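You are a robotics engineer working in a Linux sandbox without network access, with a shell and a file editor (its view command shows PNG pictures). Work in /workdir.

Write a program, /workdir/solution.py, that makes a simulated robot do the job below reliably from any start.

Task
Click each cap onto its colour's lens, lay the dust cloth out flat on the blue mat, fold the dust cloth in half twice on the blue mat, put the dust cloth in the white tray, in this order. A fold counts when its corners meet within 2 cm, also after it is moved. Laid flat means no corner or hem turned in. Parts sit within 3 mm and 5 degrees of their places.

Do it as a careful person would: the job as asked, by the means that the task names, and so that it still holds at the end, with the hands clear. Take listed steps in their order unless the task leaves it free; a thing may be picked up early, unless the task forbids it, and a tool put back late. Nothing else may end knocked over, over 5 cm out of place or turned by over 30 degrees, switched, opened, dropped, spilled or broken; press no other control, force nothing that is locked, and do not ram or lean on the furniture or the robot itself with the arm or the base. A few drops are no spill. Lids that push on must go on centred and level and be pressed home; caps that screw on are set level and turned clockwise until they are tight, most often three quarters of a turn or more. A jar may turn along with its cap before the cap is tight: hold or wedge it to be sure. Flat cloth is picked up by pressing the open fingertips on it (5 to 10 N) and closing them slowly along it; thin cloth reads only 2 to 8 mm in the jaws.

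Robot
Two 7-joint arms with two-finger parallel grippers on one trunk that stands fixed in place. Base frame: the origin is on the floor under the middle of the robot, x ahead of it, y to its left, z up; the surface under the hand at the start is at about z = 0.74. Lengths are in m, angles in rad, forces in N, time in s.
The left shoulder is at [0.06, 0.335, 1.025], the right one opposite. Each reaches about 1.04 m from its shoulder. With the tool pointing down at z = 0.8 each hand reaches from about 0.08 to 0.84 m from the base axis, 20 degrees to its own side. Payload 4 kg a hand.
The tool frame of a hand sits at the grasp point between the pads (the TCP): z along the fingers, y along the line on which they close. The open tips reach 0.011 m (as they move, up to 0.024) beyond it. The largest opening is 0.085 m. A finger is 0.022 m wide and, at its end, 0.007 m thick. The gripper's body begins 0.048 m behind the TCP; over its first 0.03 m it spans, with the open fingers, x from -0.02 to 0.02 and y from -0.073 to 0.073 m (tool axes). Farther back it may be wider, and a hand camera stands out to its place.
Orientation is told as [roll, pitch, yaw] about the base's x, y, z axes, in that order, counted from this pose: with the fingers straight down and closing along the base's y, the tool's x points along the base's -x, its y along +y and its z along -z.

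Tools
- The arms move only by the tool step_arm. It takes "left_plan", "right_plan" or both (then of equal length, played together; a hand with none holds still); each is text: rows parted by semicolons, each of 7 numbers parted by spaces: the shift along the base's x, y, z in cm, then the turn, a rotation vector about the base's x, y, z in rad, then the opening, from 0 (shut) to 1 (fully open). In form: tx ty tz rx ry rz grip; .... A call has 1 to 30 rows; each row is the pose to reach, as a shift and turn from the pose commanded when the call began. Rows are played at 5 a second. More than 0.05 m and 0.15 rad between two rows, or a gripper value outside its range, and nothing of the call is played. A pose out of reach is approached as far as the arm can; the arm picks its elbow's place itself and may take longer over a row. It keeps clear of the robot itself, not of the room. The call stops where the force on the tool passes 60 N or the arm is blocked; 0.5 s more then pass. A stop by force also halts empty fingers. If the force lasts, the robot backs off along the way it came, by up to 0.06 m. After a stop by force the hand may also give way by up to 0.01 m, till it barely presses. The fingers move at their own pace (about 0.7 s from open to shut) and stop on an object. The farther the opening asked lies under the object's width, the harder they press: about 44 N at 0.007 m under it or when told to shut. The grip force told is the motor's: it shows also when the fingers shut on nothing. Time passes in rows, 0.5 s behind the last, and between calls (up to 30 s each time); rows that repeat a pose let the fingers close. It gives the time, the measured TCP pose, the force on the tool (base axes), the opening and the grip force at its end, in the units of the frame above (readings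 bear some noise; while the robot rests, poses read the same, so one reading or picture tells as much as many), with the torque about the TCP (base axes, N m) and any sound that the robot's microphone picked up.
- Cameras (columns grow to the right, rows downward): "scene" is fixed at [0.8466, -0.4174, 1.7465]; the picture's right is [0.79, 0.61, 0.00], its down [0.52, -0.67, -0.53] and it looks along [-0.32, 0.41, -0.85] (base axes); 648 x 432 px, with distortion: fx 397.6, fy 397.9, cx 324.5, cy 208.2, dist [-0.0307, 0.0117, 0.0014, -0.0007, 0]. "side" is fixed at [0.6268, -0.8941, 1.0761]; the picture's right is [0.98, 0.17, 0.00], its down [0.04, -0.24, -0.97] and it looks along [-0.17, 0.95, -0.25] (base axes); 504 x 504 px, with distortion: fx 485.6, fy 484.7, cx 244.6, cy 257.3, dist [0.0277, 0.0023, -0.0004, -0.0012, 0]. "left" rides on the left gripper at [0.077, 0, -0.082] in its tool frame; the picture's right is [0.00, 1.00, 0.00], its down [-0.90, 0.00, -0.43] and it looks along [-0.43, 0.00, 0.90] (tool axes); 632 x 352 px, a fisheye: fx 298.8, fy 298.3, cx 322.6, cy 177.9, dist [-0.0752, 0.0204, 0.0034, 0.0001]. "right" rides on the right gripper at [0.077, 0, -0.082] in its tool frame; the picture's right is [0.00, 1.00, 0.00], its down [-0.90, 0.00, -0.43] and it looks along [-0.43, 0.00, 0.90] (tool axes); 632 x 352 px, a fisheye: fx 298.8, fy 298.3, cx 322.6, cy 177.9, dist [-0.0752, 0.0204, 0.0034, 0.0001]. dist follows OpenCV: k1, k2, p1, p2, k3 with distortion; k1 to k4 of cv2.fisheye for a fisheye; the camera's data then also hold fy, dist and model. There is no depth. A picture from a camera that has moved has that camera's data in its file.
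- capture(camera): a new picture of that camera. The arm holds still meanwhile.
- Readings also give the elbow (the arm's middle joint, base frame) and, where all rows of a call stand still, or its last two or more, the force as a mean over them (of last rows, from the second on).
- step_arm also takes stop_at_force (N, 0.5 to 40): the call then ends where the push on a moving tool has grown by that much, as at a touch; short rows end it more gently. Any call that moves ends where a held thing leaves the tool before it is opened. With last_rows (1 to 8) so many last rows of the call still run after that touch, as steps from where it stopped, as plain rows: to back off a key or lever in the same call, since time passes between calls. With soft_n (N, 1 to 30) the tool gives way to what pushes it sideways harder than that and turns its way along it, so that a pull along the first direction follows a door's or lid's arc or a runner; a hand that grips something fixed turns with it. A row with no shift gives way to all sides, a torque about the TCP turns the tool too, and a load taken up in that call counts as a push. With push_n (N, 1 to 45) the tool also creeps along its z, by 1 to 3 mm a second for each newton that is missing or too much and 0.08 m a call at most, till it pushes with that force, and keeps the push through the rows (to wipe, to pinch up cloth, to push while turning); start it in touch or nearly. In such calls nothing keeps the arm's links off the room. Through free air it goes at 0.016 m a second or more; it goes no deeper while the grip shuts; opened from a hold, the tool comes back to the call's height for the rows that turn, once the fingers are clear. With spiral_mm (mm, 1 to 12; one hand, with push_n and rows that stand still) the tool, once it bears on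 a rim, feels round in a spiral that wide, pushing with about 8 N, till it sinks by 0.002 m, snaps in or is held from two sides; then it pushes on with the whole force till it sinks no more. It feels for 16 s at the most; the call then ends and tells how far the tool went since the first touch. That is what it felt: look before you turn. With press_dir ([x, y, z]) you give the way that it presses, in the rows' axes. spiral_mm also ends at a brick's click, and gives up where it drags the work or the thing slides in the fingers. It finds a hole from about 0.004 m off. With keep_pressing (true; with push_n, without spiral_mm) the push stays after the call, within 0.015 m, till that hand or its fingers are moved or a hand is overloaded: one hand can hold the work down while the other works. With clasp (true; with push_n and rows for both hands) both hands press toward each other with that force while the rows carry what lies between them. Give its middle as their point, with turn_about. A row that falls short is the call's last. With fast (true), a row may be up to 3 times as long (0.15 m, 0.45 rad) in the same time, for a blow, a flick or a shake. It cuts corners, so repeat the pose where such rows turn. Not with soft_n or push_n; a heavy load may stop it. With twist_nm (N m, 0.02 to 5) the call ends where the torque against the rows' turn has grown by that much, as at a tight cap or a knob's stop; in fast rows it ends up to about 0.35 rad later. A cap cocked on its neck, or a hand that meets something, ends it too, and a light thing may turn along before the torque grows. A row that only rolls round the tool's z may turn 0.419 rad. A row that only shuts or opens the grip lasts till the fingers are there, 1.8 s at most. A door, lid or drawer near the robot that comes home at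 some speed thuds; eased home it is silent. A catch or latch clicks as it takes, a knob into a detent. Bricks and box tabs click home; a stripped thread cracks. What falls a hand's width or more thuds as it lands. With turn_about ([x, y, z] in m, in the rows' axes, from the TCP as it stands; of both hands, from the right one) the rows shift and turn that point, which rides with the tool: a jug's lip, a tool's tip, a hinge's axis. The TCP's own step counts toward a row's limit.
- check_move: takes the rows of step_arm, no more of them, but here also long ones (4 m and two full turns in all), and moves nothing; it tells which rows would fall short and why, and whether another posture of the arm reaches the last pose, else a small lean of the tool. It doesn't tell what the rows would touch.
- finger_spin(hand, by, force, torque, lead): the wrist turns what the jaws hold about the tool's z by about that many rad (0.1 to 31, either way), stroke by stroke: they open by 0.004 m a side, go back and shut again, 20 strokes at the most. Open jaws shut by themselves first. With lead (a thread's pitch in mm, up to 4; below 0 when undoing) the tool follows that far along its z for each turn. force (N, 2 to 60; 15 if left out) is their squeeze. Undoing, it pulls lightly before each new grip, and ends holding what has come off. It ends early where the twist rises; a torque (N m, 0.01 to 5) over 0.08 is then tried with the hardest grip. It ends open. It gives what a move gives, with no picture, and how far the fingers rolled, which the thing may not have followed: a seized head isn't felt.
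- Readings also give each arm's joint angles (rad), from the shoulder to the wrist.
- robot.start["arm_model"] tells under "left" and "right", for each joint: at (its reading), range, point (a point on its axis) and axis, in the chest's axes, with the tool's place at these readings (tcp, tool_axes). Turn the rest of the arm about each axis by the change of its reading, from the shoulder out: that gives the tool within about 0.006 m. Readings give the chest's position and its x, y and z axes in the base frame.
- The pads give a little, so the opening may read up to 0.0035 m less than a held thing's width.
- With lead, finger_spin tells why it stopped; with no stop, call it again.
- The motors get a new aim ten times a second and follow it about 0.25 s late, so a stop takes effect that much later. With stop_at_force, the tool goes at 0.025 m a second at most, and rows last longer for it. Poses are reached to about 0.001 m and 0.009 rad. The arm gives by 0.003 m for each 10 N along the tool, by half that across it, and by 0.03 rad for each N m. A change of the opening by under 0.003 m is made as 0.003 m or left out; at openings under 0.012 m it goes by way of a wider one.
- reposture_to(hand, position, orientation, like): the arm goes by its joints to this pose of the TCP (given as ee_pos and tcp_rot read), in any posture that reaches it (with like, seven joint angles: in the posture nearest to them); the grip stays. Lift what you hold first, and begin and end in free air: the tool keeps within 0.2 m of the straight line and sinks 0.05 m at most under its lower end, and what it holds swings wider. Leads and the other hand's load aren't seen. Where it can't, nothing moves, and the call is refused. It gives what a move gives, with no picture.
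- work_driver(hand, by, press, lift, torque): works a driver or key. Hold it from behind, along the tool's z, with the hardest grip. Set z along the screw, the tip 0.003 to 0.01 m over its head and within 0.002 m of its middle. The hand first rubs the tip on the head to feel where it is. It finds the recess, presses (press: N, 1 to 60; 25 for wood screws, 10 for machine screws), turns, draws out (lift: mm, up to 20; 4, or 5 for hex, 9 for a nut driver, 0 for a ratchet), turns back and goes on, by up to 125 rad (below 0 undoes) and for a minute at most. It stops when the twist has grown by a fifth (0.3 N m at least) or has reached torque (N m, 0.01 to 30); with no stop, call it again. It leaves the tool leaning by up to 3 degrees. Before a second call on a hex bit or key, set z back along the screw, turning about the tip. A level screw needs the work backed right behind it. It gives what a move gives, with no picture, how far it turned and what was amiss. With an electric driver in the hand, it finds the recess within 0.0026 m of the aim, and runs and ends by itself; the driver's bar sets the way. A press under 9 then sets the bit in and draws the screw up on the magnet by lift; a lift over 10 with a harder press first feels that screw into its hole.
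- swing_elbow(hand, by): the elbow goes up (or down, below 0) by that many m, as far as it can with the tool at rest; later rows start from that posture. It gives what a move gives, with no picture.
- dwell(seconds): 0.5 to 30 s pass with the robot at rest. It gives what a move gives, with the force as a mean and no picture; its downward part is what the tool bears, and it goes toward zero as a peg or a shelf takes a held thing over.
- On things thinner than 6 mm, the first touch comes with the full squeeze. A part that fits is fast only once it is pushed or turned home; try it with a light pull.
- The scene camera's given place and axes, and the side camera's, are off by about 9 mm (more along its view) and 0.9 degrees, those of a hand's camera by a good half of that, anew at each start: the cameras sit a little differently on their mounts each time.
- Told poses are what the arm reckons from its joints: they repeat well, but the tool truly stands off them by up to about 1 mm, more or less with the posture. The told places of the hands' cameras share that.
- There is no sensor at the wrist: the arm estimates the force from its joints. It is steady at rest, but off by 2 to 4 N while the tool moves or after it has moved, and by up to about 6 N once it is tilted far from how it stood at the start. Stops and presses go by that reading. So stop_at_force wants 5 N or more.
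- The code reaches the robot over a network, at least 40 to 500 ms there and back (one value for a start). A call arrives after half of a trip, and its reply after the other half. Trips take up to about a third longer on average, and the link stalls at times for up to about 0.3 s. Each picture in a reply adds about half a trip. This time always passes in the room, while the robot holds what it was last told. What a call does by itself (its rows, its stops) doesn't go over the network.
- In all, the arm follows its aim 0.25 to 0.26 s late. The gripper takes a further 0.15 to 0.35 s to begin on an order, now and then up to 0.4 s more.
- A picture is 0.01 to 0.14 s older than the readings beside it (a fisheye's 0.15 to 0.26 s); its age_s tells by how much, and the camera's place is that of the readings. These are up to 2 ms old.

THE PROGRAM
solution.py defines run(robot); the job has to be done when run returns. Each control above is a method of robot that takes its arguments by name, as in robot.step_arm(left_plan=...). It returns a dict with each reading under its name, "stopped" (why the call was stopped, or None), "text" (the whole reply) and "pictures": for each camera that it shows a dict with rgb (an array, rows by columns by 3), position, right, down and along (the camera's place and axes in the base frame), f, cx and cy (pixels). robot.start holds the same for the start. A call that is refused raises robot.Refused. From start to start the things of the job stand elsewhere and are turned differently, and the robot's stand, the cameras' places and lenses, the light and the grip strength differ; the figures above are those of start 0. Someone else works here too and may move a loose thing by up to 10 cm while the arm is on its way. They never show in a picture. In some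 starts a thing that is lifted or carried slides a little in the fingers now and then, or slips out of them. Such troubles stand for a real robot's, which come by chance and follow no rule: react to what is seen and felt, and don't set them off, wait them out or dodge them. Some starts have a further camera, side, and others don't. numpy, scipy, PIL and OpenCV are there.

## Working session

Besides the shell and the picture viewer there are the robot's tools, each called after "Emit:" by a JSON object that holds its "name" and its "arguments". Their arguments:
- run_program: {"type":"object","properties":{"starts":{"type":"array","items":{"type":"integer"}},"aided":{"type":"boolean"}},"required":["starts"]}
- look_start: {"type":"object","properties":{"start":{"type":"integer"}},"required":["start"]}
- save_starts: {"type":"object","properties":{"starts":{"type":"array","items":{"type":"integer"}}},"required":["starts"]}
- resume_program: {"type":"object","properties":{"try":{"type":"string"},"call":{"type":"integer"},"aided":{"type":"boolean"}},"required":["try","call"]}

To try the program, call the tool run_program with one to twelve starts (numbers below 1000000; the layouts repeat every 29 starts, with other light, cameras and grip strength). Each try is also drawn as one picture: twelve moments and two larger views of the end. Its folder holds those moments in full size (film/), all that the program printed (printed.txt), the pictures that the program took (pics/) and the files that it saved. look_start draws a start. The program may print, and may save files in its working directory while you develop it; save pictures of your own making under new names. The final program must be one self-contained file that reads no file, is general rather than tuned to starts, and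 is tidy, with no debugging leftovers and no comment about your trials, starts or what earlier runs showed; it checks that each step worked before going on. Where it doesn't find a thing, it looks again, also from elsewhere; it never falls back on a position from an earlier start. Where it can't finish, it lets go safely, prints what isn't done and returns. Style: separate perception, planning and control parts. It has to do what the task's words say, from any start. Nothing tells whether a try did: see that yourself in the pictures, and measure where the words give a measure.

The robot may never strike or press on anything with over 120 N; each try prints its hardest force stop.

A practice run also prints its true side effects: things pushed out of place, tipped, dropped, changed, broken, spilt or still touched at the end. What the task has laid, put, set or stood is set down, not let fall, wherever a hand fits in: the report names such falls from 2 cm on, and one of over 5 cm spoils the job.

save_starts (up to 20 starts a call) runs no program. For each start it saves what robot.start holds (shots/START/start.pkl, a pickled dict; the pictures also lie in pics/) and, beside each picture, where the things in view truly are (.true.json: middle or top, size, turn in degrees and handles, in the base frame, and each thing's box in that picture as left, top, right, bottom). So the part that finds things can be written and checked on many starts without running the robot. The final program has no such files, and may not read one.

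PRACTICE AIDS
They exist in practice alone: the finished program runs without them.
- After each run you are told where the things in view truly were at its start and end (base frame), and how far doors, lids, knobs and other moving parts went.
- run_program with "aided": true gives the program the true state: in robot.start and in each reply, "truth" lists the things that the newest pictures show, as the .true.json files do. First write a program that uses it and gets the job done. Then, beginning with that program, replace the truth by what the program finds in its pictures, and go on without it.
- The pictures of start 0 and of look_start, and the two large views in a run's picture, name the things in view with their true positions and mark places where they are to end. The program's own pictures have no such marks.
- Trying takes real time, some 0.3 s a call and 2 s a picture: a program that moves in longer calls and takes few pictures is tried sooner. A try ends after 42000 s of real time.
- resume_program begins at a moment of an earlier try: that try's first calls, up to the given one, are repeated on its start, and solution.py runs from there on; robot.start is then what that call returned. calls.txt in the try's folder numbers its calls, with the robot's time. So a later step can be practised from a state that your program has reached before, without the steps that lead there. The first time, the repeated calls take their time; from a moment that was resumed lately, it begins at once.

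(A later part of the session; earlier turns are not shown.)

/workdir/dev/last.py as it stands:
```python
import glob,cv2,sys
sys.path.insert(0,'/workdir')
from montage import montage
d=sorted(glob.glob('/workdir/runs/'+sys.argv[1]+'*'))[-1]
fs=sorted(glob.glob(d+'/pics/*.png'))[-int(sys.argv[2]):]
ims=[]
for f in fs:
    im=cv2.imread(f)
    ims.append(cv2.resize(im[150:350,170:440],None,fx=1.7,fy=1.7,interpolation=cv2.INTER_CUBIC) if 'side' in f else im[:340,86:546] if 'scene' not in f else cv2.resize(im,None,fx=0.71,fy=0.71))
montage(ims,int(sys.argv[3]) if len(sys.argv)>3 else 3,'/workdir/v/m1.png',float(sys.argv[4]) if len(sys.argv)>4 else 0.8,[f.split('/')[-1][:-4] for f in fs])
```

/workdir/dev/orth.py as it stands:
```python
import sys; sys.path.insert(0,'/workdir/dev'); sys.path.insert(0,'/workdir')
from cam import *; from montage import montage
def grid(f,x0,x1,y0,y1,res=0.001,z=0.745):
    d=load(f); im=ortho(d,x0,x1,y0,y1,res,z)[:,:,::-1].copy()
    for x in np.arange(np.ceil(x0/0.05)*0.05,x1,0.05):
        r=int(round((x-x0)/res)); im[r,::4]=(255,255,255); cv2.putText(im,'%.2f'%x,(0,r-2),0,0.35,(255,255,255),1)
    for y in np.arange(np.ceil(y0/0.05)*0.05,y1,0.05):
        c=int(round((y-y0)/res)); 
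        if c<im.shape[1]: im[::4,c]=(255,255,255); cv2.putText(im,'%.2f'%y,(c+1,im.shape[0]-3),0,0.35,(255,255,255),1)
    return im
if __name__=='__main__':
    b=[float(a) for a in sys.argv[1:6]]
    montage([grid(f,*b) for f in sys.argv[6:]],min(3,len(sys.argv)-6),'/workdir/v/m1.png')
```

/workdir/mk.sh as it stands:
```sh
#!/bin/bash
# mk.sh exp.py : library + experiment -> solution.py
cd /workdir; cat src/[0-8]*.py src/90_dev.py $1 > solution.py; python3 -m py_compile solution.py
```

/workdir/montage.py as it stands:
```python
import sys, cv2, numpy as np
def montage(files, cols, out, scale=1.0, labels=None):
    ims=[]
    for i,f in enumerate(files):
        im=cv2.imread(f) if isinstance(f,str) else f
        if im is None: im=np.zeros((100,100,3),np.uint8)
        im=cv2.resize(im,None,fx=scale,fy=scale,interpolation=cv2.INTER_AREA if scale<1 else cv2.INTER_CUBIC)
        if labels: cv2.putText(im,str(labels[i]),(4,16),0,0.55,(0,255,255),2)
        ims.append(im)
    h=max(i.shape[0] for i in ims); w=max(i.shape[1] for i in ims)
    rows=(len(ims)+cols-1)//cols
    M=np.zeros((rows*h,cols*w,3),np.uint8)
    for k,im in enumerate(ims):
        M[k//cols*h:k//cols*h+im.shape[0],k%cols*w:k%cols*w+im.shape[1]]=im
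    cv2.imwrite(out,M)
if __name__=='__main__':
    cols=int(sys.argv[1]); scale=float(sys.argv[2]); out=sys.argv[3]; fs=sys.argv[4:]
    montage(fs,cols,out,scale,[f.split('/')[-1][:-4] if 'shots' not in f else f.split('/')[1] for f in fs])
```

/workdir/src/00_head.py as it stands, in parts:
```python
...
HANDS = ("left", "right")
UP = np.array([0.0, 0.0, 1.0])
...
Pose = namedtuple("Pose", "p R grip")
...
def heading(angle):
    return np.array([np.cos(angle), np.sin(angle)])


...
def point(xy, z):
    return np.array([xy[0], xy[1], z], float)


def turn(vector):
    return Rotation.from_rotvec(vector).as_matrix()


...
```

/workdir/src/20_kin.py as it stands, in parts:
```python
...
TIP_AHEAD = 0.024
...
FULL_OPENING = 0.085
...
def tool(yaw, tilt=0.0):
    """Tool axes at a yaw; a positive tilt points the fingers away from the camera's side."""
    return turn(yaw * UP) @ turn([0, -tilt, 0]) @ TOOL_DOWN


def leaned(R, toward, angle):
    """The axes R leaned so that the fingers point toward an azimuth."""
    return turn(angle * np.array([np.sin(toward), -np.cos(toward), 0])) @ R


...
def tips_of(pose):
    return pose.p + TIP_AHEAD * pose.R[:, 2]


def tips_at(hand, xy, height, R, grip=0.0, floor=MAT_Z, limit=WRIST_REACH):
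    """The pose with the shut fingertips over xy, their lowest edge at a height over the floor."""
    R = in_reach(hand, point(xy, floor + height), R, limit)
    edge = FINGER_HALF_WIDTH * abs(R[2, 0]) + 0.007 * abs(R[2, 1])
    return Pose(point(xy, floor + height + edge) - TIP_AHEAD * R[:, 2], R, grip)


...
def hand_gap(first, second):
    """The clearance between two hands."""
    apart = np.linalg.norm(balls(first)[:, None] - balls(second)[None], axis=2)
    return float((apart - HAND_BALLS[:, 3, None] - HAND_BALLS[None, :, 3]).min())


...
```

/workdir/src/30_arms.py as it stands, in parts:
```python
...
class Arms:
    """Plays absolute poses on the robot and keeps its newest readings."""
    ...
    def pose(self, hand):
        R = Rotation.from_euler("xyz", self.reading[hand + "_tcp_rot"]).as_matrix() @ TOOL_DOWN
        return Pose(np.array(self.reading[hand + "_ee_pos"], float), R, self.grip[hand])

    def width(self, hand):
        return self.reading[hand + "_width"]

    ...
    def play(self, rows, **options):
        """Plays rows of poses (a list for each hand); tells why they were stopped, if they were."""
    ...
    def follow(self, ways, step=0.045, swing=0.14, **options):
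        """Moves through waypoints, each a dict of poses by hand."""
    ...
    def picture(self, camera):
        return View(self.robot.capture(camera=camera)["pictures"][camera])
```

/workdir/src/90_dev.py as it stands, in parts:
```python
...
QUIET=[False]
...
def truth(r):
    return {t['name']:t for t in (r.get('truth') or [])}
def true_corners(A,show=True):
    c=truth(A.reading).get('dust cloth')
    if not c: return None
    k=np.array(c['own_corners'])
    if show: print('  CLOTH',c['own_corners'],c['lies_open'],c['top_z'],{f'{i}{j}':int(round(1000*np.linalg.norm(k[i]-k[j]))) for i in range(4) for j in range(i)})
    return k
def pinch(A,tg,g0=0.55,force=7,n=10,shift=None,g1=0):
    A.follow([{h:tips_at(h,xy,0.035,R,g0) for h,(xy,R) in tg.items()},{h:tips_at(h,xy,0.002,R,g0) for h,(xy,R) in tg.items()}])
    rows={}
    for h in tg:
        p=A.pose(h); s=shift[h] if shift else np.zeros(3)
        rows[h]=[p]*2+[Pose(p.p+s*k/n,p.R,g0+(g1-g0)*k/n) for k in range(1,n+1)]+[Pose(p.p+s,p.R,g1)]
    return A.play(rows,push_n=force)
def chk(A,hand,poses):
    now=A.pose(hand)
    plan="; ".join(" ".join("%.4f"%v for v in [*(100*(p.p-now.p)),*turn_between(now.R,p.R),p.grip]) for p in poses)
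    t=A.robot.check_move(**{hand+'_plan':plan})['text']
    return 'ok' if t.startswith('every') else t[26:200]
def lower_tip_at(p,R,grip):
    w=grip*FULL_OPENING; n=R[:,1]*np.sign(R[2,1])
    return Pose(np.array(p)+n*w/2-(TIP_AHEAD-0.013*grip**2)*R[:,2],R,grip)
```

Emit:
{"name": "resume_program", "arguments": {"try": "034_start0", "call": 37, "aided": true}}

```text
start 0: the program ran to its end; ended at 121 s after 19 calls; force stops 0; side effects: none; picture: runs/035_start0/film.png
truly, at the start (base frame, m): purple lens cap middle [0.678, -0.304, 0.746], turned -99.0 degrees; red lens cap middle [0.549, -0.31, 0.746], turned -93.0 degrees; yellow lens cap middle [0.474, -0.306, 0.746], turned -72.0 degrees; green lens cap middle [0.754, -0.298, 0.746], turned -80.0 degrees; blue lens cap middle [0.472, -0.378, 0.746], turned 99.0 degrees; dust cloth middle [0.632, 0.123, 0.751], its own corners [[0.472, -0.053, 0.743], [0.631, -0.012, 0.743], [0.796, 0.29, 0.761], [0.654, 0.249, 0.743]], 39% lying open; blue mat top [0.675, 0.09, 0.742], turned -90.0 degrees; white tray top [0.618, 0.49, 0.744], turned -83.0 degrees; chamber cover middle [0.58, -0.47, 0.757], turned -90.0 degrees; scrap tray middle [0.72, -0.47, 0.751], turned -90.0 degrees
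truly, at the end (base frame, m): purple lens cap middle [0.678, -0.304, 0.746], turned -99.0 degrees; red lens cap middle [0.549, -0.31, 0.746], turned -93.0 degrees; yellow lens cap middle [0.474, -0.306, 0.746], turned -72.0 degrees; green lens cap middle [0.754, -0.298, 0.746], turned -80.0 degrees; blue lens cap middle [0.472, -0.378, 0.746], turned 99.0 degrees; dust cloth middle [0.567, -0.038, 0.748], its own corners [[0.5, -0.131, 0.744], [0.499, -0.132, 0.749], [0.497, -0.136, 0.747], [0.497, -0.128, 0.745]], 27% lying open; blue mat top [0.675, 0.09, 0.742], turned -90.0 degrees; white tray top [0.618, 0.49, 0.744], turned -83.0 degrees; chamber cover middle [0.58, -0.47, 0.757], turned -90.0 degrees; scrap tray middle [0.72, -0.47, 0.751], turned -90.0 degrees; microscope leaflet middle [0.901, -0.39, 0.873], turned 90.0 degrees
0.07 t: row 12, 13, 14, 15, 16 (row 12: joint 4, 6 at its end (1 is at the shoulder); short by 0.054 m and 0.454 rad; no clear posture reaches the last pose from here; it does wit
0.11 t: row 13, 14, 15, 16 (row 13: joint 4, 7 at its end (1 is at the shoulder); short by 0.053 m and 5.952 rad; another posture of the arm reaches the last pose)
0.15 ok
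bite 0.013077236258253942
  CLOTH [[0.503, -0.133, 0.744], [0.397, 0.142, 0.753], [0.396, 0.144, 0.753], [0.501, -0.131, 0.745]] 0.52 0.769 {'10': 295, '20': 297, '21': 2, '30': 3, '31': 292, '32': 294}
0.0023 0.0023
left ok
  CLOTH [[0.503, -0.131, 0.744], [0.454, 0.009, 0.885], [0.455, 0.008, 0.885], [0.5, -0.129, 0.745]] 0.29 0.885 {'10': 205, '20': 204, '21': 1, '30': 4, '31': 202, '32': 201}
  step 243s t=114.1 gap 0.114   l [0.6619, -0.0555, 0.7768] [0.003, 0.002, -2.011] F[-4.1, -2.0, 1.5] w0.0029 g22 | r [0.4922, -0.118, 0.7701] [0.862, -0.002, -1.217] F[3.6, 1.6, 1.9] w0.0029 g30
  CLOTH [[0.502, -0.128, 0.745], [0.501, -0.128, 0.767], [0.499, -0.127, 0.767], [0.5, -0.126, 0.746]] 0.26 0.768 {'10': 22, '20': 22, '21': 2, '30': 3, '31': 21, '32': 21}
  step 12s t=116.4 gap 0.114   l [0.6641, -0.0527, 0.7747] [0.016, 0.005, -2.002] F[-0.3, -1.3, 0.8] w0.0109 g0 | r [0.4894, -0.1204, 0.7665] [0.84, 0.002, -1.217] F[-0.2, 0.7, 2.7] w0.0096 g0
  step 5s t=117.8 gap 0.131   l [0.6613, -0.0542, 0.8089] [0.016, 0.005, -2.002] F[-2.1, -1.3, -0.3] w0.0109 g0 | r [0.4723, -0.1256, 0.7835] [0.84, 0.002, -1.219] F[-2.4, -2.3, 1.3] w0.0096 g0
     TEXT right hand out of reach, approached as far as the arm can: row 2 (row 2: joint 4 at its end (1 is at the shoulder); short by 0.008 m and 0.0 rad)
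  step 1s t=120.0 gap 0.147   l [0.6482, -0.0418, 0.8441] [0.009, 0.0, -2.259] F[-0.9, -0.9, 0.7] w0.0853 g0 | r [0.4689, -0.1323, 0.7972] [0.799, -0.005, -1.222] F[-0.5, -2.1, 1.1] w0.0848 g0
     TEXT right hand out of reach, approached as far as the arm can: row 2 (row 2: joint 4 at its end (1 is at the shoulder); short by 0.018 m and 0.035 rad)
  CLOTH [[0.5, -0.131, 0.744], [0.499, -0.132, 0.749], [0.497, -0.136, 0.747], [0.497, -0.128, 0.745]] 0.27 0.769 {'10': 5, '20': 7, '21': 5, '30': 4, '31': 6, '32': 8}
```

```bash
cd /workdir && python3 dev/last.py 035 7 4 0.65; tail -3 runs/035_start0/calls.txt
```

```text
54 120.0 s step_arm
55 120.3 s capture
56 120.7 s capture
```

View /workdir/v/m1.png

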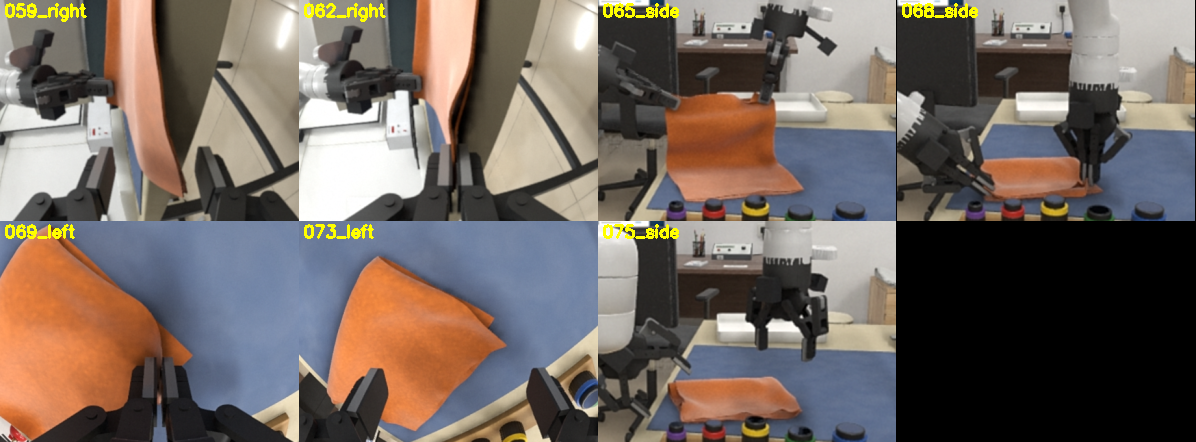

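```bash
cd /workdir && python3 dev/orth.py 0.43 0.73 -0.17 0.11 0.0007 runs/035_start0/pics/073_left.png; python3 -c "
import cv2
from montage import montage
a=cv2.imread('v/m1.png'); b=cv2.resize(cv2.imread('runs/035_start0/pics/075_side.png')[270:350,215:375],None,fx=4,fy=4,interpolation=cv2.INTER_CUBIC)
montage([a,b],2,'v/m1.png',0.9)"
```

```text
(no output)
```

View /workdir/v/m1.png

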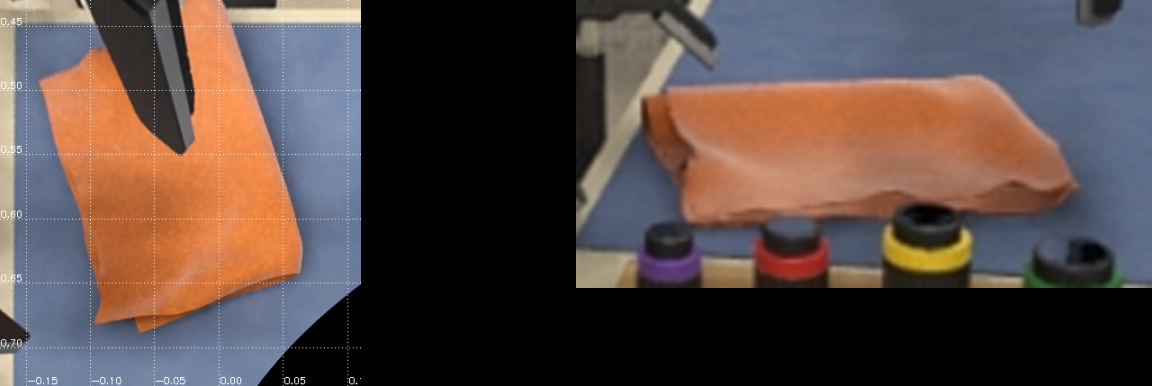

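```bash
cd /workdir && cat > exp/g6.py <<'EOF'
def run(robot):
    A=Arms(robot); A.grip={'left':0,'right':1}; QUIET[0]=True
    c=true_corners(A,0)[:,:2]; edge=0.43; th=np.radians(20); u=heading(th); v=heading(th+np.pi/2)
    K2=(c[0]+c[3])/2; K1=K2+0.297*v; T=1.35; T2=0.45
    def hand(t,roll=0): return turn(th*UP)@leaned(tool(-np.pi/2-roll),0,t)
    S=np.linspace(0,1,25)
    def plan(K1,g=0.6):
        side=K1-0.016*v; tip=side+u*(edge-0.008-side[0])/u[0]
        pre=[tips_at('right',[0.45,tip[1]-0.1],0.17,tool(-np.pi/2),g),lower_tip_at(point(tip-0.02*u,0.84),hand(0.8),g),
             lower_tip_at(point(tip-0.04*u,0.76),hand(T),g),lower_tip_at(point(tip-0.04*u,0.709),hand(T),g),lower_tip_at(point(tip,0.709),hand(T),g)]
        scoop=[lower_tip_at(point(tip-0.002*u,0.735),hand(T),g),lower_tip_at(point(tip-0.003*u,0.748),hand(T),0.4)]+[lower_tip_at(point(tip-0.003*u,0.748),hand(T),k) for k in (0.25,0.1,0,0,0)]
        tip=tip-0.003*u; r=0.1485-0.016; flip=[]
        for s in S:
            a=np.pi*s; RR=hand(T2+(T-T2)*max(0,1-s/0.35),np.pi*np.clip((s-0.15)/0.75,0,1)); flip.append(Pose(point(tip+r*(np.cos(a)-1)*v,0.753+0.11*np.sin(a)**1.3)-TIP_AHEAD*RR[:,2],RR,0))
        return pre,scoop,flip
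    for y in (0.06,0.11,0.19):
        pre,scoop,flip=plan(np.array([K1[0],y])); print(y,chk(A,'right',pre+scoop[1:2]+flip[2::2]))
    pre,scoop,flip=plan(K1)
    A.follow([{'right':p} for p in pre])
    A.follow([{'right':p} for p in scoop],step=0.006); A.picture('right'); true_corners(A); print(A.width('left'),A.width('right'))
    M=tips_of(A.pose('left'))[:2]; r=(M-(K1+K2)/2)@v-0.011; L=[]
    for s in S:
        a=np.pi*s
        L.append(tips_at('left',M+r*(np.cos(a)-1)*v-0.006*min(1,3*s)*u,0.01+0.105*np.sin(a)**1.3,leaned(tool(th+np.pi/2+0.75*a),th+np.pi,0.45*(1-s))))
    W=[{'left':l,'right':p} for l,p in zip(L,flip)]; print('gap',min(hand_gap(l,p) for l,p in zip(L,flip)))
    QUIET[0]=False
    if A.follow(W[:13]): return
    true_corners(A); A.picture('side')
    if A.follow(W[13:]): return
    true_corners(A); A.picture('side')
    e={h:W[-1][h]._replace(grip=0.12) for h in HANDS}; A.play({h:[e[h]] for h in HANDS}); QUIET[0]=True
    A.follow([{h:Pose(e[h].p-0.05*e[h].R[:,2],e[h].R,0.12) for h in HANDS}],step=0.025)
    A.follow([{'left':tips_at('left',[0.54,0.0],0.2,tool(np.pi),1),'right':Pose(np.array([0.45,-0.25,0.93]),hand(0.2,np.pi),1)}])
    true_corners(A); A.picture('left'); A.picture('side')
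EOF
./mk.sh exp/g6.py
```

```text
(no output)
```

Emit:
{"name": "resume_program", "arguments": {"try": "034_start0", "call": 37, "aided": true}}

```text
start 0: the program ran to its end; ended at 120 s after 15 calls; force stops 0; side effects: none; picture: runs/036_start0/film.png
truly, at the start (base frame, m): purple lens cap middle [0.678, -0.304, 0.746], turned -99.0 degrees; red lens cap middle [0.549, -0.31, 0.746], turned -93.0 degrees; yellow lens cap middle [0.474, -0.306, 0.746], turned -72.0 degrees; green lens cap middle [0.754, -0.298, 0.746], turned -80.0 degrees; blue lens cap middle [0.472, -0.378, 0.746], turned 99.0 degrees; dust cloth middle [0.632, 0.123, 0.751], its own corners [[0.472, -0.053, 0.743], [0.631, -0.012, 0.743], [0.796, 0.29, 0.761], [0.654, 0.249, 0.743]], 39% lying open; blue mat top [0.675, 0.09, 0.742], turned -90.0 degrees; white tray top [0.618, 0.49, 0.744], turned -83.0 degrees; chamber cover middle [0.58, -0.47, 0.757], turned -90.0 degrees; scrap tray middle [0.72, -0.47, 0.751], turned -90.0 degrees
truly, at the end (base frame, m): purple lens cap middle [0.678, -0.304, 0.746], turned -99.0 degrees; red lens cap middle [0.549, -0.31, 0.746], turned -93.0 degrees; yellow lens cap middle [0.474, -0.306, 0.746], turned -72.0 degrees; green lens cap middle [0.754, -0.298, 0.746], turned -80.0 degrees; blue lens cap middle [0.472, -0.378, 0.746], turned 99.0 degrees; dust cloth middle [0.563, -0.038, 0.748], its own corners [[0.506, -0.132, 0.744], [0.504, -0.133, 0.751], [0.499, -0.131, 0.752], [0.504, -0.13, 0.746]], 25% lying open; blue mat top [0.675, 0.09, 0.742], turned -90.0 degrees; white tray top [0.618, 0.49, 0.744], turned -83.0 degrees; chamber cover middle [0.58, -0.47, 0.757], turned -90.0 degrees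; scrap tray middle [0.72, -0.47, 0.751], turned -90.0 degrees
0.06 ok
0.11 ok
0.19 ok
  CLOTH [[0.503, -0.133, 0.744], [0.396, 0.141, 0.752], [0.396, 0.144, 0.753], [0.501, -0.131, 0.745]] 0.52 0.769 {'10': 294, '20': 297, '21': 3, '30': 3, '31': 292, '32': 294}
0.0023 0.0029
gap 0.07671506268977038
  step 89s t=107.1 gap 0.078   l [0.6099, 0.0759, 0.8832] [0.091, -0.22, 3.085] F[-4.7, -1.9, 1.2] w0.0023 g22 | r [0.4567, 0.0107, 0.8859] [0.043, 0.455, -2.683] F[3.9, 2.1, 1.1] w0.0029 g31
  CLOTH [[0.504, -0.135, 0.744], [0.466, 0.015, 0.887], [0.469, 0.016, 0.887], [0.502, -0.133, 0.745]] 0.3 0.887 {'10': 211, '20': 211, '21': 3, '30': 3, '31': 208, '32': 208}
  step 34s t=112.5 gap 0.076   l [0.6494, -0.0374, 0.7773] [-0.009, 0.007, -2.005] F[-2.8, -2.9, 2.1] w0.0023 g21 | r [0.501, -0.1151, 0.777] [-0.457, -0.009, 1.927] F[1.4, 2.2, 3.7] w0.0031 g33
  CLOTH [[0.505, -0.133, 0.744], [0.506, -0.122, 0.773], [0.506, -0.124, 0.772], [0.502, -0.13, 0.747]] 0.23 0.773 {'10': 31, '20': 29, '21': 2, '30': 5, '31': 27, '32': 26}
  step 16s t=115.1 gap 0.083   l [0.6494, -0.034, 0.7748] [0.002, 0.005, -2.005] F[-1.4, -1.0, 1.7] w0.0104 g0 | r [0.4978, -0.118, 0.7711] [-0.435, 0.007, 1.92] F[-0.9, 0.4, 3.0] w0.0099 g0
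  CLOTH [[0.506, -0.132, 0.744], [0.504, -0.133, 0.751], [0.499, -0.131, 0.752], [0.504, -0.13, 0.746]] 0.25 0.773 {'10': 7, '20': 11, '21': 5, '30': 3, '31': 6, '32': 8}
```

```bash
cd /workdir && python3 dev/last.py 036 5 3 0.75; tail -3 runs/036_start0/calls.txt
```

```text
50 119.2 s step_arm
51 119.5 s capture
52 119.9 s capture
```

View /workdir/v/m1.png

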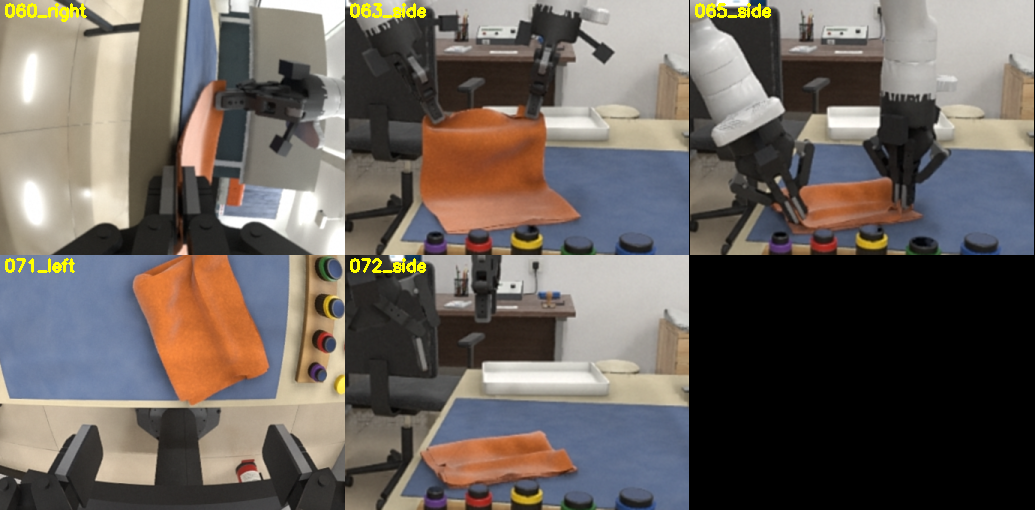

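```bash
cd /workdir && python3 -c "
import cv2
from montage import montage
a=cv2.resize(cv2.imread('runs/036_start0/pics/071_left.png')[0:210,240:460],None,fx=2,fy=2,interpolation=cv2.INTER_CUBIC); b=cv2.resize(cv2.imread('runs/036_start0/pics/072_side.png')[265:350,215:365],None,fx=4,fy=4,interpolation=cv2.INTER_CUBIC)
montage([a,b],2,'v/m1.png',0.85)"
```

```text
(no output)
```

View /workdir/v/m1.png

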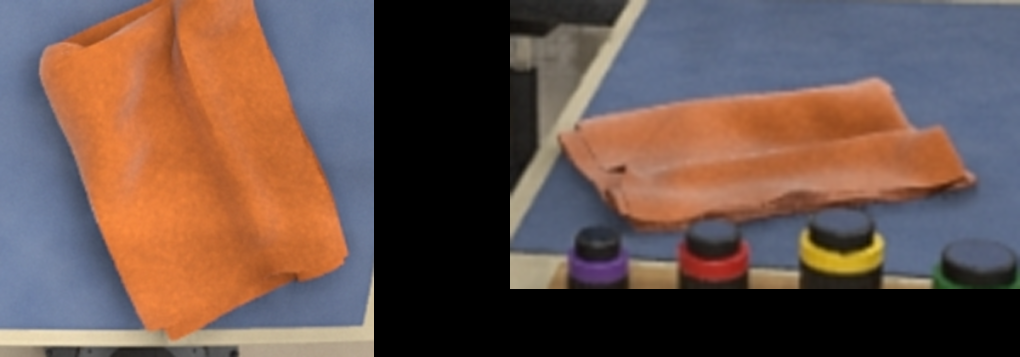

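```bash
cd /workdir && python3 - <<'EOF'
s=open('exp/g6.py').read()
s=s.replace("""a=np.pi*s; RR=hand(T2+(T-T2)*max(0,1-s/0.35),np.pi*np.clip((s-0.15)/0.75,0,1)); flip.append(Pose(point(tip+r*(np.cos(a)-1)*v,0.753+0.11*np.sin(a)**1.3)-TIP_AHEAD*RR[:,2],RR,0))""",
"""RR=hand(T2+(T-T2)*max(0,1-s/0.3),np.pi*np.clip((s-0.15)/0.7,0,1)); flip.append(Pose(point(tip-2*r*s*v,0.753+H(s))-TIP_AHEAD*RR[:,2],RR,0))""")
s=s.replace("S=np.linspace(0,1,25)","S=np.linspace(0,1,25); H=lambda s:0.95*(np.hypot(0.1325,0.025)-np.hypot(0.265*(s-0.5),0.025))")
s=s.replace("@v-0.011;","@v-0.004;")
s=s.replace("M+r*(np.cos(a)-1)*v-0.006*min(1,3*s)*u,0.01+0.105*np.sin(a)**1.3,leaned(tool(th+np.pi/2+0.75*a),th+np.pi,0.45*(1-s))","M-2*r*s*v-np.interp(s,[0,0.3,0.6,1],[0,0.015,0.015,0.008])*u,0.008+H(s),leaned(tool(th+np.pi/2+0.75*np.pi*np.clip(s/0.8,0,1)),th+np.pi,0.45*(1-s))")
s=s.replace("""    for y in (0.06,0.11,0.19):
        pre,scoop,flip=plan(np.array([K1[0],y])); print(y,chk(A,'right',pre+scoop[1:2]+flip[2::2]))
""","")
s=s.replace("tips_at('left',[0.54,0.0],0.2,tool(np.pi),1)","tips_at('left',[0.56,0.05],0.2,tool(np.pi/2),1)").replace("A.picture('right'); true_corners(A); print","true_corners(A); print")
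open('exp/g7.py','w').write(s)
EOF
./mk.sh exp/g7.py
```

```text
(no output)
```

Emit:
{"name": "resume_program", "arguments": {"try": "034_start0", "call": 37, "aided": true}}

```text
start 0: the program ran to its end; ended at 120 s after 11 calls; force stops 0; side effects: none; picture: runs/037_start0/film.png
truly, at the start (base frame, m): purple lens cap middle [0.678, -0.304, 0.746], turned -99.0 degrees; red lens cap middle [0.549, -0.31, 0.746], turned -93.0 degrees; yellow lens cap middle [0.474, -0.306, 0.746], turned -72.0 degrees; green lens cap middle [0.754, -0.298, 0.746], turned -80.0 degrees; blue lens cap middle [0.472, -0.378, 0.746], turned 99.0 degrees; dust cloth middle [0.632, 0.123, 0.751], its own corners [[0.472, -0.053, 0.743], [0.631, -0.012, 0.743], [0.796, 0.29, 0.761], [0.654, 0.249, 0.743]], 39% lying open; blue mat top [0.675, 0.09, 0.742], turned -90.0 degrees; white tray top [0.618, 0.49, 0.744], turned -83.0 degrees; chamber cover middle [0.58, -0.47, 0.757], turned -90.0 degrees; scrap tray middle [0.72, -0.47, 0.751], turned -90.0 degrees
truly, at the end (base frame, m): purple lens cap middle [0.678, -0.304, 0.746], turned -99.0 degrees; red lens cap middle [0.549, -0.31, 0.746], turned -93.0 degrees; yellow lens cap middle [0.474, -0.306, 0.746], turned -72.0 degrees; green lens cap middle [0.754, -0.298, 0.746], turned -80.0 degrees; blue lens cap middle [0.472, -0.378, 0.746], turned 99.0 degrees; dust cloth middle [0.571, -0.052, 0.748], its own corners [[0.511, -0.153, 0.744], [0.501, -0.132, 0.752], [0.496, -0.129, 0.753], [0.508, -0.15, 0.745]], 26% lying open; blue mat top [0.675, 0.09, 0.742], turned -90.0 degrees; white tray top [0.618, 0.49, 0.744], turned -83.0 degrees; chamber cover middle [0.58, -0.47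, 0.757], turned -90.0 degrees; scrap tray middle [0.72, -0.47, 0.751], turned -90.0 degrees
  CLOTH [[0.503, -0.133, 0.744], [0.397, 0.141, 0.752], [0.396, 0.143, 0.753], [0.501, -0.131, 0.745]] 0.52 0.769 {'10': 294, '20': 296, '21': 2, '30': 3, '31': 291, '32': 294}
0.0023 0.0029
gap 0.06492085775483661
  step 99s t=105.5 gap 0.065   l [0.6046, 0.0665, 0.8805] [0.026, -0.23, -2.899] F[-4.9, -0.6, 1.0] w0.0023 g22 | r [0.4563, 0.0095, 0.8797] [-0.003, 0.456, -2.793] F[2.3, 1.6, 1.7] w0.0029 g30
  CLOTH [[0.508, -0.143, 0.744], [0.466, 0.014, 0.881], [0.468, 0.013, 0.881], [0.506, -0.141, 0.745]] 0.3 0.881 {'10': 213, '20': 211, '21': 2, '30': 3, '31': 210, '32': 209}
  step 39s t=110.7 gap 0.063   l [0.6521, -0.0491, 0.7736] [-0.005, 0.002, -2.003] F[-2.7, -1.0, 1.5] w0.0023 g22 | r [0.5001, -0.1143, 0.776] [-0.454, -0.008, 1.922] F[0.6, 2.0, 3.6] w0.0029 g32
  CLOTH [[0.509, -0.15, 0.744], [0.505, -0.122, 0.772], [0.505, -0.123, 0.771], [0.507, -0.148, 0.745]] 0.26 0.772 {'10': 40, '20': 38, '21': 1, '30': 3, '31': 38, '32': 36}
  step 15s t=112.6 gap 0.081   l [0.6517, -0.0502, 0.7738] [0.0, 0.007, -2.005] F[0.2, -1.7, 0.4] w0.0104 g0 | r [0.4989, -0.1175, 0.7723] [-0.44, 0.005, 1.922] F[-0.4, 0.0, 0.6] w0.0099 g0
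  CLOTH [[0.511, -0.153, 0.744], [0.501, -0.132, 0.752], [0.496, -0.129, 0.753], [0.508, -0.15, 0.745]] 0.26 0.771 {'10': 25, '20': 30, '21': 6, '30': 4, '31': 21, '32': 25}
```

```bash
cd /workdir && python3 dev/last.py 037 4 2 0.9; tail -3 runs/037_start0/calls.txt
```

```text
46 118.7 s step_arm
47 119.0 s capture
48 119.4 s capture
```

View /workdir/v/m1.png

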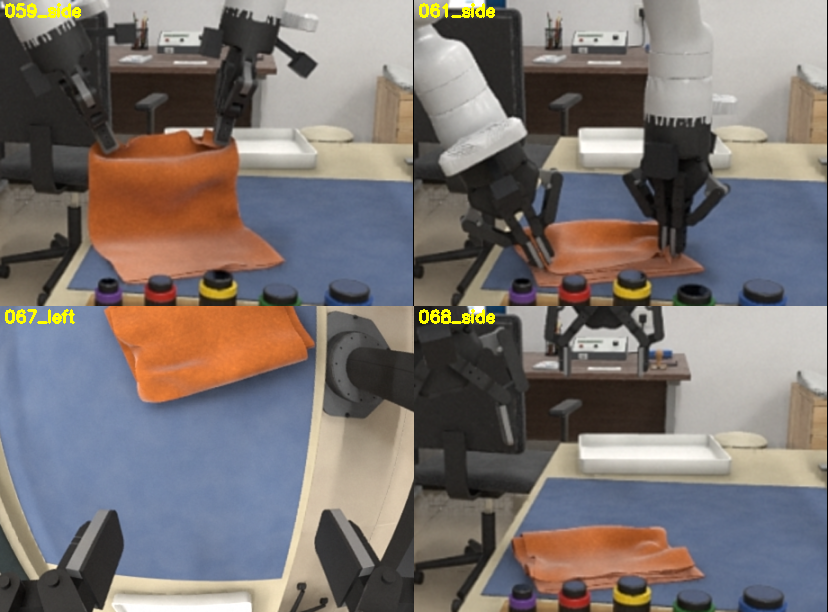

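```bash
cd /workdir && cat > exp/k1.py <<'EOF'
def run(robot):
    A=Arms(robot); QUIET[0]=True
    A.follow([{'right':tips_at('right',[0.55,-0.08],0.17,tool(-1.2),0.6),'left':tips_at('left',[0.6,0.3],0.2,tool(1.5),0.6)}])
    edge=0.43; S=np.linspace(0,1,11)
    def hand(az,t,roll=0): return turn(az*UP)@leaned(tool(np.pi/2-roll),0,t)
    for thd,a0,a1,T,T2 in ((20,20,20,1.35,0.7),(20,20,0,1.35,0.8),(20,20,0,1.3,0.7),(15,22,8,1.3,0.75),(20,15,-10,1.3,0.85),(15,15,0,1.3,0.85)):
      out=[]
      for y in (0.06,0.09,0.12,0.15,0.19):
        th=np.radians(thd); u=heading(th); v=heading(th+np.pi/2); az0,az1=np.radians([a0,a1]); g=0.6
        tip=np.array([0.421,y-0.008]); r=0.1325
        W=[lower_tip_at(point(tip-0.01*u,0.86),hand(az0,0.9,np.pi),g),Pose(point(tip-0.03*u,0.86),hand(az0,1.0,np.pi/2),g),lower_tip_at(point(tip-0.03*u,0.82),hand(az0,1.1,0),g),
             lower_tip_at(point(tip-0.035*u,0.709),hand(az0,T),g),lower_tip_at(point(tip,0.748),hand(az0,T),g)]
        for s in S[1:]:
            a=np.pi*s; k=min(1,s/0.55); RR=hand(az0+(az1-az0)*k,T+(T2-T)*min(1,s/0.7),a)
            W.append(Pose(point(tip+r*(np.cos(a)-1)*v,0.753+0.11*np.sin(a)**1.3)-TIP_AHEAD*RR[:,2],RR,0))
        W.append(Pose(W[-1].p-0.02*RR[:,2]+[0,0,0.01],RR,0.1))
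        t=chk(A,'right',W); out.append('%.2f %s'%(y,t if t=='ok' else t[t.find('(')+1:][:28]))
      print(thd,a0,a1,T,T2,out)
EOF
./mk.sh exp/k1.py
```

```text
(no output)
```

Emit:
{"name": "run_program", "arguments": {"starts": [0], "aided": true}}

```text
start 0: the program ran to its end; ended at 11 s after 31 calls; force stops 0; side effects: none; picture: runs/038_start0/film.png
truly, at the start (base frame, m): purple lens cap middle [0.678, -0.304, 0.746], turned -99.0 degrees; red lens cap middle [0.549, -0.31, 0.746], turned -93.0 degrees; yellow lens cap middle [0.474, -0.306, 0.746], turned -72.0 degrees; green lens cap middle [0.754, -0.298, 0.746], turned -80.0 degrees; blue lens cap middle [0.472, -0.378, 0.746], turned 99.0 degrees; dust cloth middle [0.632, 0.123, 0.751], its own corners [[0.472, -0.053, 0.743], [0.631, -0.012, 0.743], [0.796, 0.29, 0.761], [0.654, 0.249, 0.743]], 39% lying open; blue mat top [0.675, 0.09, 0.742], turned -90.0 degrees; white tray top [0.618, 0.49, 0.744], turned -83.0 degrees; chamber cover middle [0.58, -0.47, 0.757], turned -90.0 degrees; scrap tray middle [0.72, -0.47, 0.751], turned -90.0 degrees
truly, at the end (base frame, m): purple lens cap middle [0.678, -0.304, 0.746], turned -99.0 degrees; red lens cap middle [0.549, -0.31, 0.746], turned -93.0 degrees; yellow lens cap middle [0.474, -0.306, 0.746], turned -72.0 degrees; green lens cap middle [0.754, -0.298, 0.746], turned -80.0 degrees; blue lens cap middle [0.472, -0.378, 0.746], turned 99.0 degrees; dust cloth middle [0.632, 0.123, 0.751], its own corners [[0.472, -0.053, 0.743], [0.631, -0.012, 0.743], [0.796, 0.29, 0.761], [0.654, 0.249, 0.743]], 39% lying open; blue mat top [0.675, 0.09, 0.742], turned -90.0 degrees; white tray top [0.618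, 0.49, 0.744], turned -83.0 degrees; white tray middle [0.618, 0.49, 0.755], turned -83.0 degrees; chamber cover middle [0.58, -0.47, 0.757], turned -90.0 degrees
20 20 20 1.35 0.7 ['0.06 ok', '0.09 ok', '0.12 ok', '0.15 ok', '0.19 ok']
20 20 0 1.35 0.8 ['0.06 ok', '0.09 ok', '0.12 ok', '0.15 ok', '0.19 ok']
20 20 0 1.3 0.7 ['0.06 ok', '0.09 ok', '0.12 ok', '0.15 ok', '0.19 ok']
15 22 8 1.3 0.75 ['0.06 row 6: the arm would meet th', '0.09 row 6: the arm would meet th', '0.12 row 6: the arm would meet th', '0.15 ok', '0.19 ok']
20 15 -10 1.3 0.85 ['0.06 ok', '0.09 ok', '0.12 ok', '0.15 ok', '0.19 ok']
15 15 0 1.3 0.85 ['0.06 row 13: joint 4, 6 at its en', '0.09 row 16: joint 4, 6 at its en', '0.12 ok', '0.15 ok', '0.19 ok']
```

```bash
cd /workdir && cat > exp/g8.py <<'EOF'
def run(robot):
    A=Arms(robot); A.grip={'left':0,'right':1}; QUIET[0]=True
    c=true_corners(A,0)[:,:2]; edge=0.43; th=np.radians(20); u=heading(th); v=heading(th+np.pi/2)
    K2=(c[0]+c[3])/2; K1=K2+0.297*v; T=1.35; T2=0.7; g=0.6
    def hand(t,roll=0): return turn(th*UP)@leaned(tool(np.pi/2-roll),0,t)
    S=np.linspace(0,1,25)
    side=K1-0.016*v; tip=side+u*(edge-0.008-side[0])/u[0]
    pre=[tips_at('right',[0.45,tip[1]-0.1],0.17,tool(-np.pi/2),g),lower_tip_at(point(tip-0.01*u,0.86),hand(0.9,np.pi),g),Pose(point(tip-0.03*u,0.86),hand(1.0,np.pi/2),g),lower_tip_at(point(tip-0.03*u,0.82),hand(1.1,0),g),
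         lower_tip_at(point(tip-0.04*u,0.76),hand(T),g),lower_tip_at(point(tip-0.035*u,0.709),hand(T),g),lower_tip_at(point(tip,0.709),hand(T),g)]
    scoop=[lower_tip_at(point(tip-0.002*u,0.735),hand(T),g),lower_tip_at(point(tip-0.003*u,0.748),hand(T),0.4)]+[lower_tip_at(point(tip-0.003*u,0.748),hand(T),k) for k in (0.25,0.1,0,0,0)]
    tip=tip-0.003*u; r=0.1485-0.016; flip=[]
    H=lambda s,top,pw: top*np.sin(np.pi*s)**(1.3 if s<0.5 else pw)
    for s in S:
        a=np.pi*s; RR=hand(T+(T2-T)*min(1,s/0.7),a); flip.append(Pose(point(tip+r*(np.cos(a)-1)*v,0.753+H(s,0.11,1.6))-TIP_AHEAD*RR[:,2],RR,0))
    A.follow([{'right':p} for p in pre])
    A.follow([{'right':p} for p in scoop],step=0.006); print(A.width('left'),A.width('right'))
    M=tips_of(A.pose('left'))[:2]; r=(M-(K1+K2)/2)@v-0.006; L=[]
    for s in S:
        a=np.pi*s
        L.append(tips_at('left',M+r*(np.cos(a)-1)*v-0.006*min(1,3*s)*u,0.008+H(s,0.095,1.8),leaned(tool(th+np.pi/2+0.75*a),th+np.pi,0.45*(1-s))))
    W=[{'left':l,'right':p} for l,p in zip(L,flip)]
    if A.follow(W[:13]): return
    true_corners(A)
    if A.follow(W[13:20]): return
    true_corners(A); A.picture('right')
    if A.follow(W[20:]): return
    e={h:W[-1][h]._replace(grip=0.12) for h in HANDS}; A.play({h:[e[h]] for h in HANDS})
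    A.follow([{h:Pose(e[h].p-0.025*e[h].R[:,2]+0.01*UP,e[h].R,0.12) for h in HANDS}],step=0.025)
    A.follow([{'left':tips_at('left',[0.62,0.0],0.1,e['left'].R,0.6),'right':Pose(np.array([0.5,-0.2,0.88]),hand(0.2,np.pi),1)},{'left':tips_at('left',[0.59,0.0],0.2,tool(th+np.pi/2),0.6),'right':Pose(np.array([0.5,-0.3,0.95]),hand(0,np.pi),1)}])
    c=true_corners(A)[:,:2]; A.picture('left'); A.picture('side')
    # transfer
    w=0.6*FULL_OPENING; pin=c.mean(0)+0.0975*u+(0.143-0.028)*v
    A.follow([{'left':tips_at('left',pin+w/2*v,0.1,tool(th),0.6)}])
    pinch(A,{'left':(pin+w/2*v,tool(th))},g0=0.6,n=5,force=7,shift={'left':point(-w/2*v,0)})
    true_corners(A); print(A.width('left')); A.picture('left')
    tc=np.array([0.618,0.49]); ty=np.radians(7); e=heading(ty+np.pi/2)
    at=lambda xy,z,yaw,g=0:{'left':tips_at('left',xy,z,tool(yaw),g)}
    A.follow([at(pin+0.03*v,0.04,th),at(tc-0.28*e+[0.0,0],0.05,0),at(tc-0.17*e,0.075,ty)],step=0.03); true_corners(A); A.picture('side')
    A.follow([at(tc-0.0*e,0.07,ty),at(tc+0.025*e,0.055,ty),at(tc+0.047*e,0.015,ty)],step=0.03); true_corners(A)
    A.follow([at(tc+0.047*e,0.015,ty,0.2),at(tc+0.05*e,0.06,ty,0.2),at(tc+[0.02,0],0.2,0.3,1)]); true_corners(A); A.picture('left')
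EOF
./mk.sh exp/g8.py
```

```text
(no output)
```

Emit:
{"name": "resume_program", "arguments": {"try": "034_start0", "call": 37, "aided": true}}

```text
start 0: the program ran to its end; ended at 140 s after 21 calls; force stops 0; side effects: none; picture: runs/039_start0/film.png
truly, at the start (base frame, m): purple lens cap middle [0.678, -0.304, 0.746], turned -99.0 degrees; red lens cap middle [0.549, -0.31, 0.746], turned -93.0 degrees; yellow lens cap middle [0.474, -0.306, 0.746], turned -72.0 degrees; green lens cap middle [0.754, -0.298, 0.746], turned -80.0 degrees; blue lens cap middle [0.472, -0.378, 0.746], turned 99.0 degrees; dust cloth middle [0.632, 0.123, 0.751], its own corners [[0.472, -0.053, 0.743], [0.631, -0.012, 0.743], [0.796, 0.29, 0.761], [0.654, 0.249, 0.743]], 39% lying open; blue mat top [0.675, 0.09, 0.742], turned -90.0 degrees; white tray top [0.618, 0.49, 0.744], turned -83.0 degrees; chamber cover middle [0.58, -0.47, 0.757], turned -90.0 degrees; scrap tray middle [0.72, -0.47, 0.751], turned -90.0 degrees
truly, at the end (base frame, m): purple lens cap middle [0.678, -0.304, 0.746], turned -99.0 degrees; red lens cap middle [0.549, -0.31, 0.746], turned -93.0 degrees; yellow lens cap middle [0.474, -0.306, 0.746], turned -72.0 degrees; green lens cap middle [0.754, -0.298, 0.746], turned -80.0 degrees; blue lens cap middle [0.472, -0.378, 0.746], turned 99.0 degrees; dust cloth middle [0.611, 0.472, 0.749], its own corners [[0.525, 0.4, 0.745], [0.524, 0.402, 0.753], [0.521, 0.404, 0.753], [0.525, 0.401, 0.747]], 25% lying open; blue mat top [0.675, 0.09, 0.742], turned -90.0 degrees; white tray top [0.618, 0.49, 0.744], turned -83.0 degrees; white tray middle [0.618, 0.49, 0.755], turned -83.0 degrees; chamber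 cover middle [0.58, -0.47, 0.757], turned -90.0 degrees; scrap tray middle [0.72, -0.47, 0.751], turned -90.0 degrees; microscope leaflet middle [0.901, -0.39, 0.873], turned 90.0 degrees
0.0023 0.0029
  CLOTH [[0.504, -0.134, 0.744], [0.459, 0.011, 0.887], [0.46, 0.01, 0.887], [0.502, -0.132, 0.745]] 0.29 0.887 {'10': 209, '20': 208, '21': 1, '30': 3, '31': 206, '32': 205}
  CLOTH [[0.504, -0.134, 0.744], [0.497, -0.096, 0.823], [0.497, -0.098, 0.823], [0.502, -0.132, 0.745]] 0.24 0.823 {'10': 88, '20': 87, '21': 2, '30': 3, '31': 86, '32': 85}
  CLOTH [[0.506, -0.136, 0.745], [0.505, -0.136, 0.749], [0.497, -0.131, 0.753], [0.504, -0.133, 0.746]] 0.25 0.771 {'10': 4, '20': 13, '21': 10, '30': 4, '31': 4, '32': 10}
  CLOTH [[0.508, -0.143, 0.744], [0.507, -0.144, 0.749], [0.5, -0.139, 0.753], [0.506, -0.141, 0.746]] 0.24 0.773 {'10': 5, '20': 13, '21': 9, '30': 3, '31': 4, '32': 9}
0.0029
  CLOTH [[0.544, 0.225, 0.744], [0.543, 0.225, 0.748], [0.538, 0.232, 0.752], [0.542, 0.228, 0.746]] 0.19 0.828 {'10': 4, '20': 12, '21': 9, '30': 4, '31': 4, '32': 8}
  CLOTH [[0.525, 0.4, 0.745], [0.524, 0.402, 0.753], [0.521, 0.404, 0.753], [0.525, 0.401, 0.747]] 0.25 0.773 {'10': 8, '20': 10, '21': 4, '30': 2, '31': 6, '32': 8}
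  CLOTH [[0.525, 0.4, 0.745], [0.524, 0.402, 0.753], [0.521, 0.404, 0.753], [0.525, 0.401, 0.747]] 0.25 0.773 {'10': 8, '20': 10, '21': 4, '30': 2, '31': 6, '32': 8}
```

```bash
cd /workdir && python3 dev/last.py 039 6 3 0.85; grep -n capture runs/039_start0/calls.txt | tail -6
```

```text
43:43 111.7 s capture
48:48 123.3 s capture
49:49 123.7 s capture
53:53 131.2 s capture
55:55 135.0 s capture
58:58 140.2 s capture
```

View /workdir/v/m1.png

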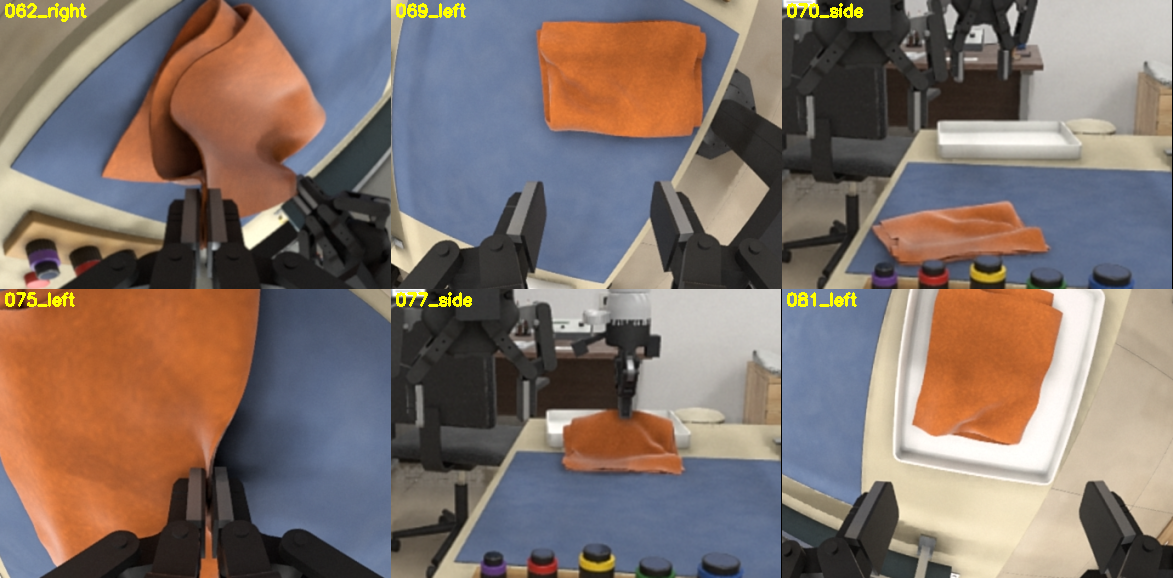

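```bash
cd /workdir && cat > exp/s1.py <<'EOF'
def run(robot):
    A=Arms(robot); QUIET[0]=True
    yc=truth(robot.start)['blue mat']['top'][1]; yr=yc-0.305
    def at(x,y,z,yaw,tilt=0): return Pose(np.array([x,y,z]),tool(yaw,tilt),1)
    W=[{'right':at(0.56,yr-0.06,0.97,-0.15),'left':at(0.54,yc+0.25,0.98,0.3)},
       {'right':at(0.60,yr-0.03,0.95,-np.pi/2),'left':at(0.62,yc+0.16,1.0,np.pi/2)},
       {'right':at(0.58,yr-0.03,0.97,-np.pi),'left':at(0.60,yc+0.27,0.98,np.pi-0.01)},
       {'right':at(0.60,yr-0.08,0.95,-1.5*np.pi),'left':at(0.60,yc+0.36,0.98,4.3)}]
    for w in W:
        A.follow([w]); A.picture('right'); A.picture('left')
EOF
./mk.sh exp/s1.py
```

```text
(no output)
```

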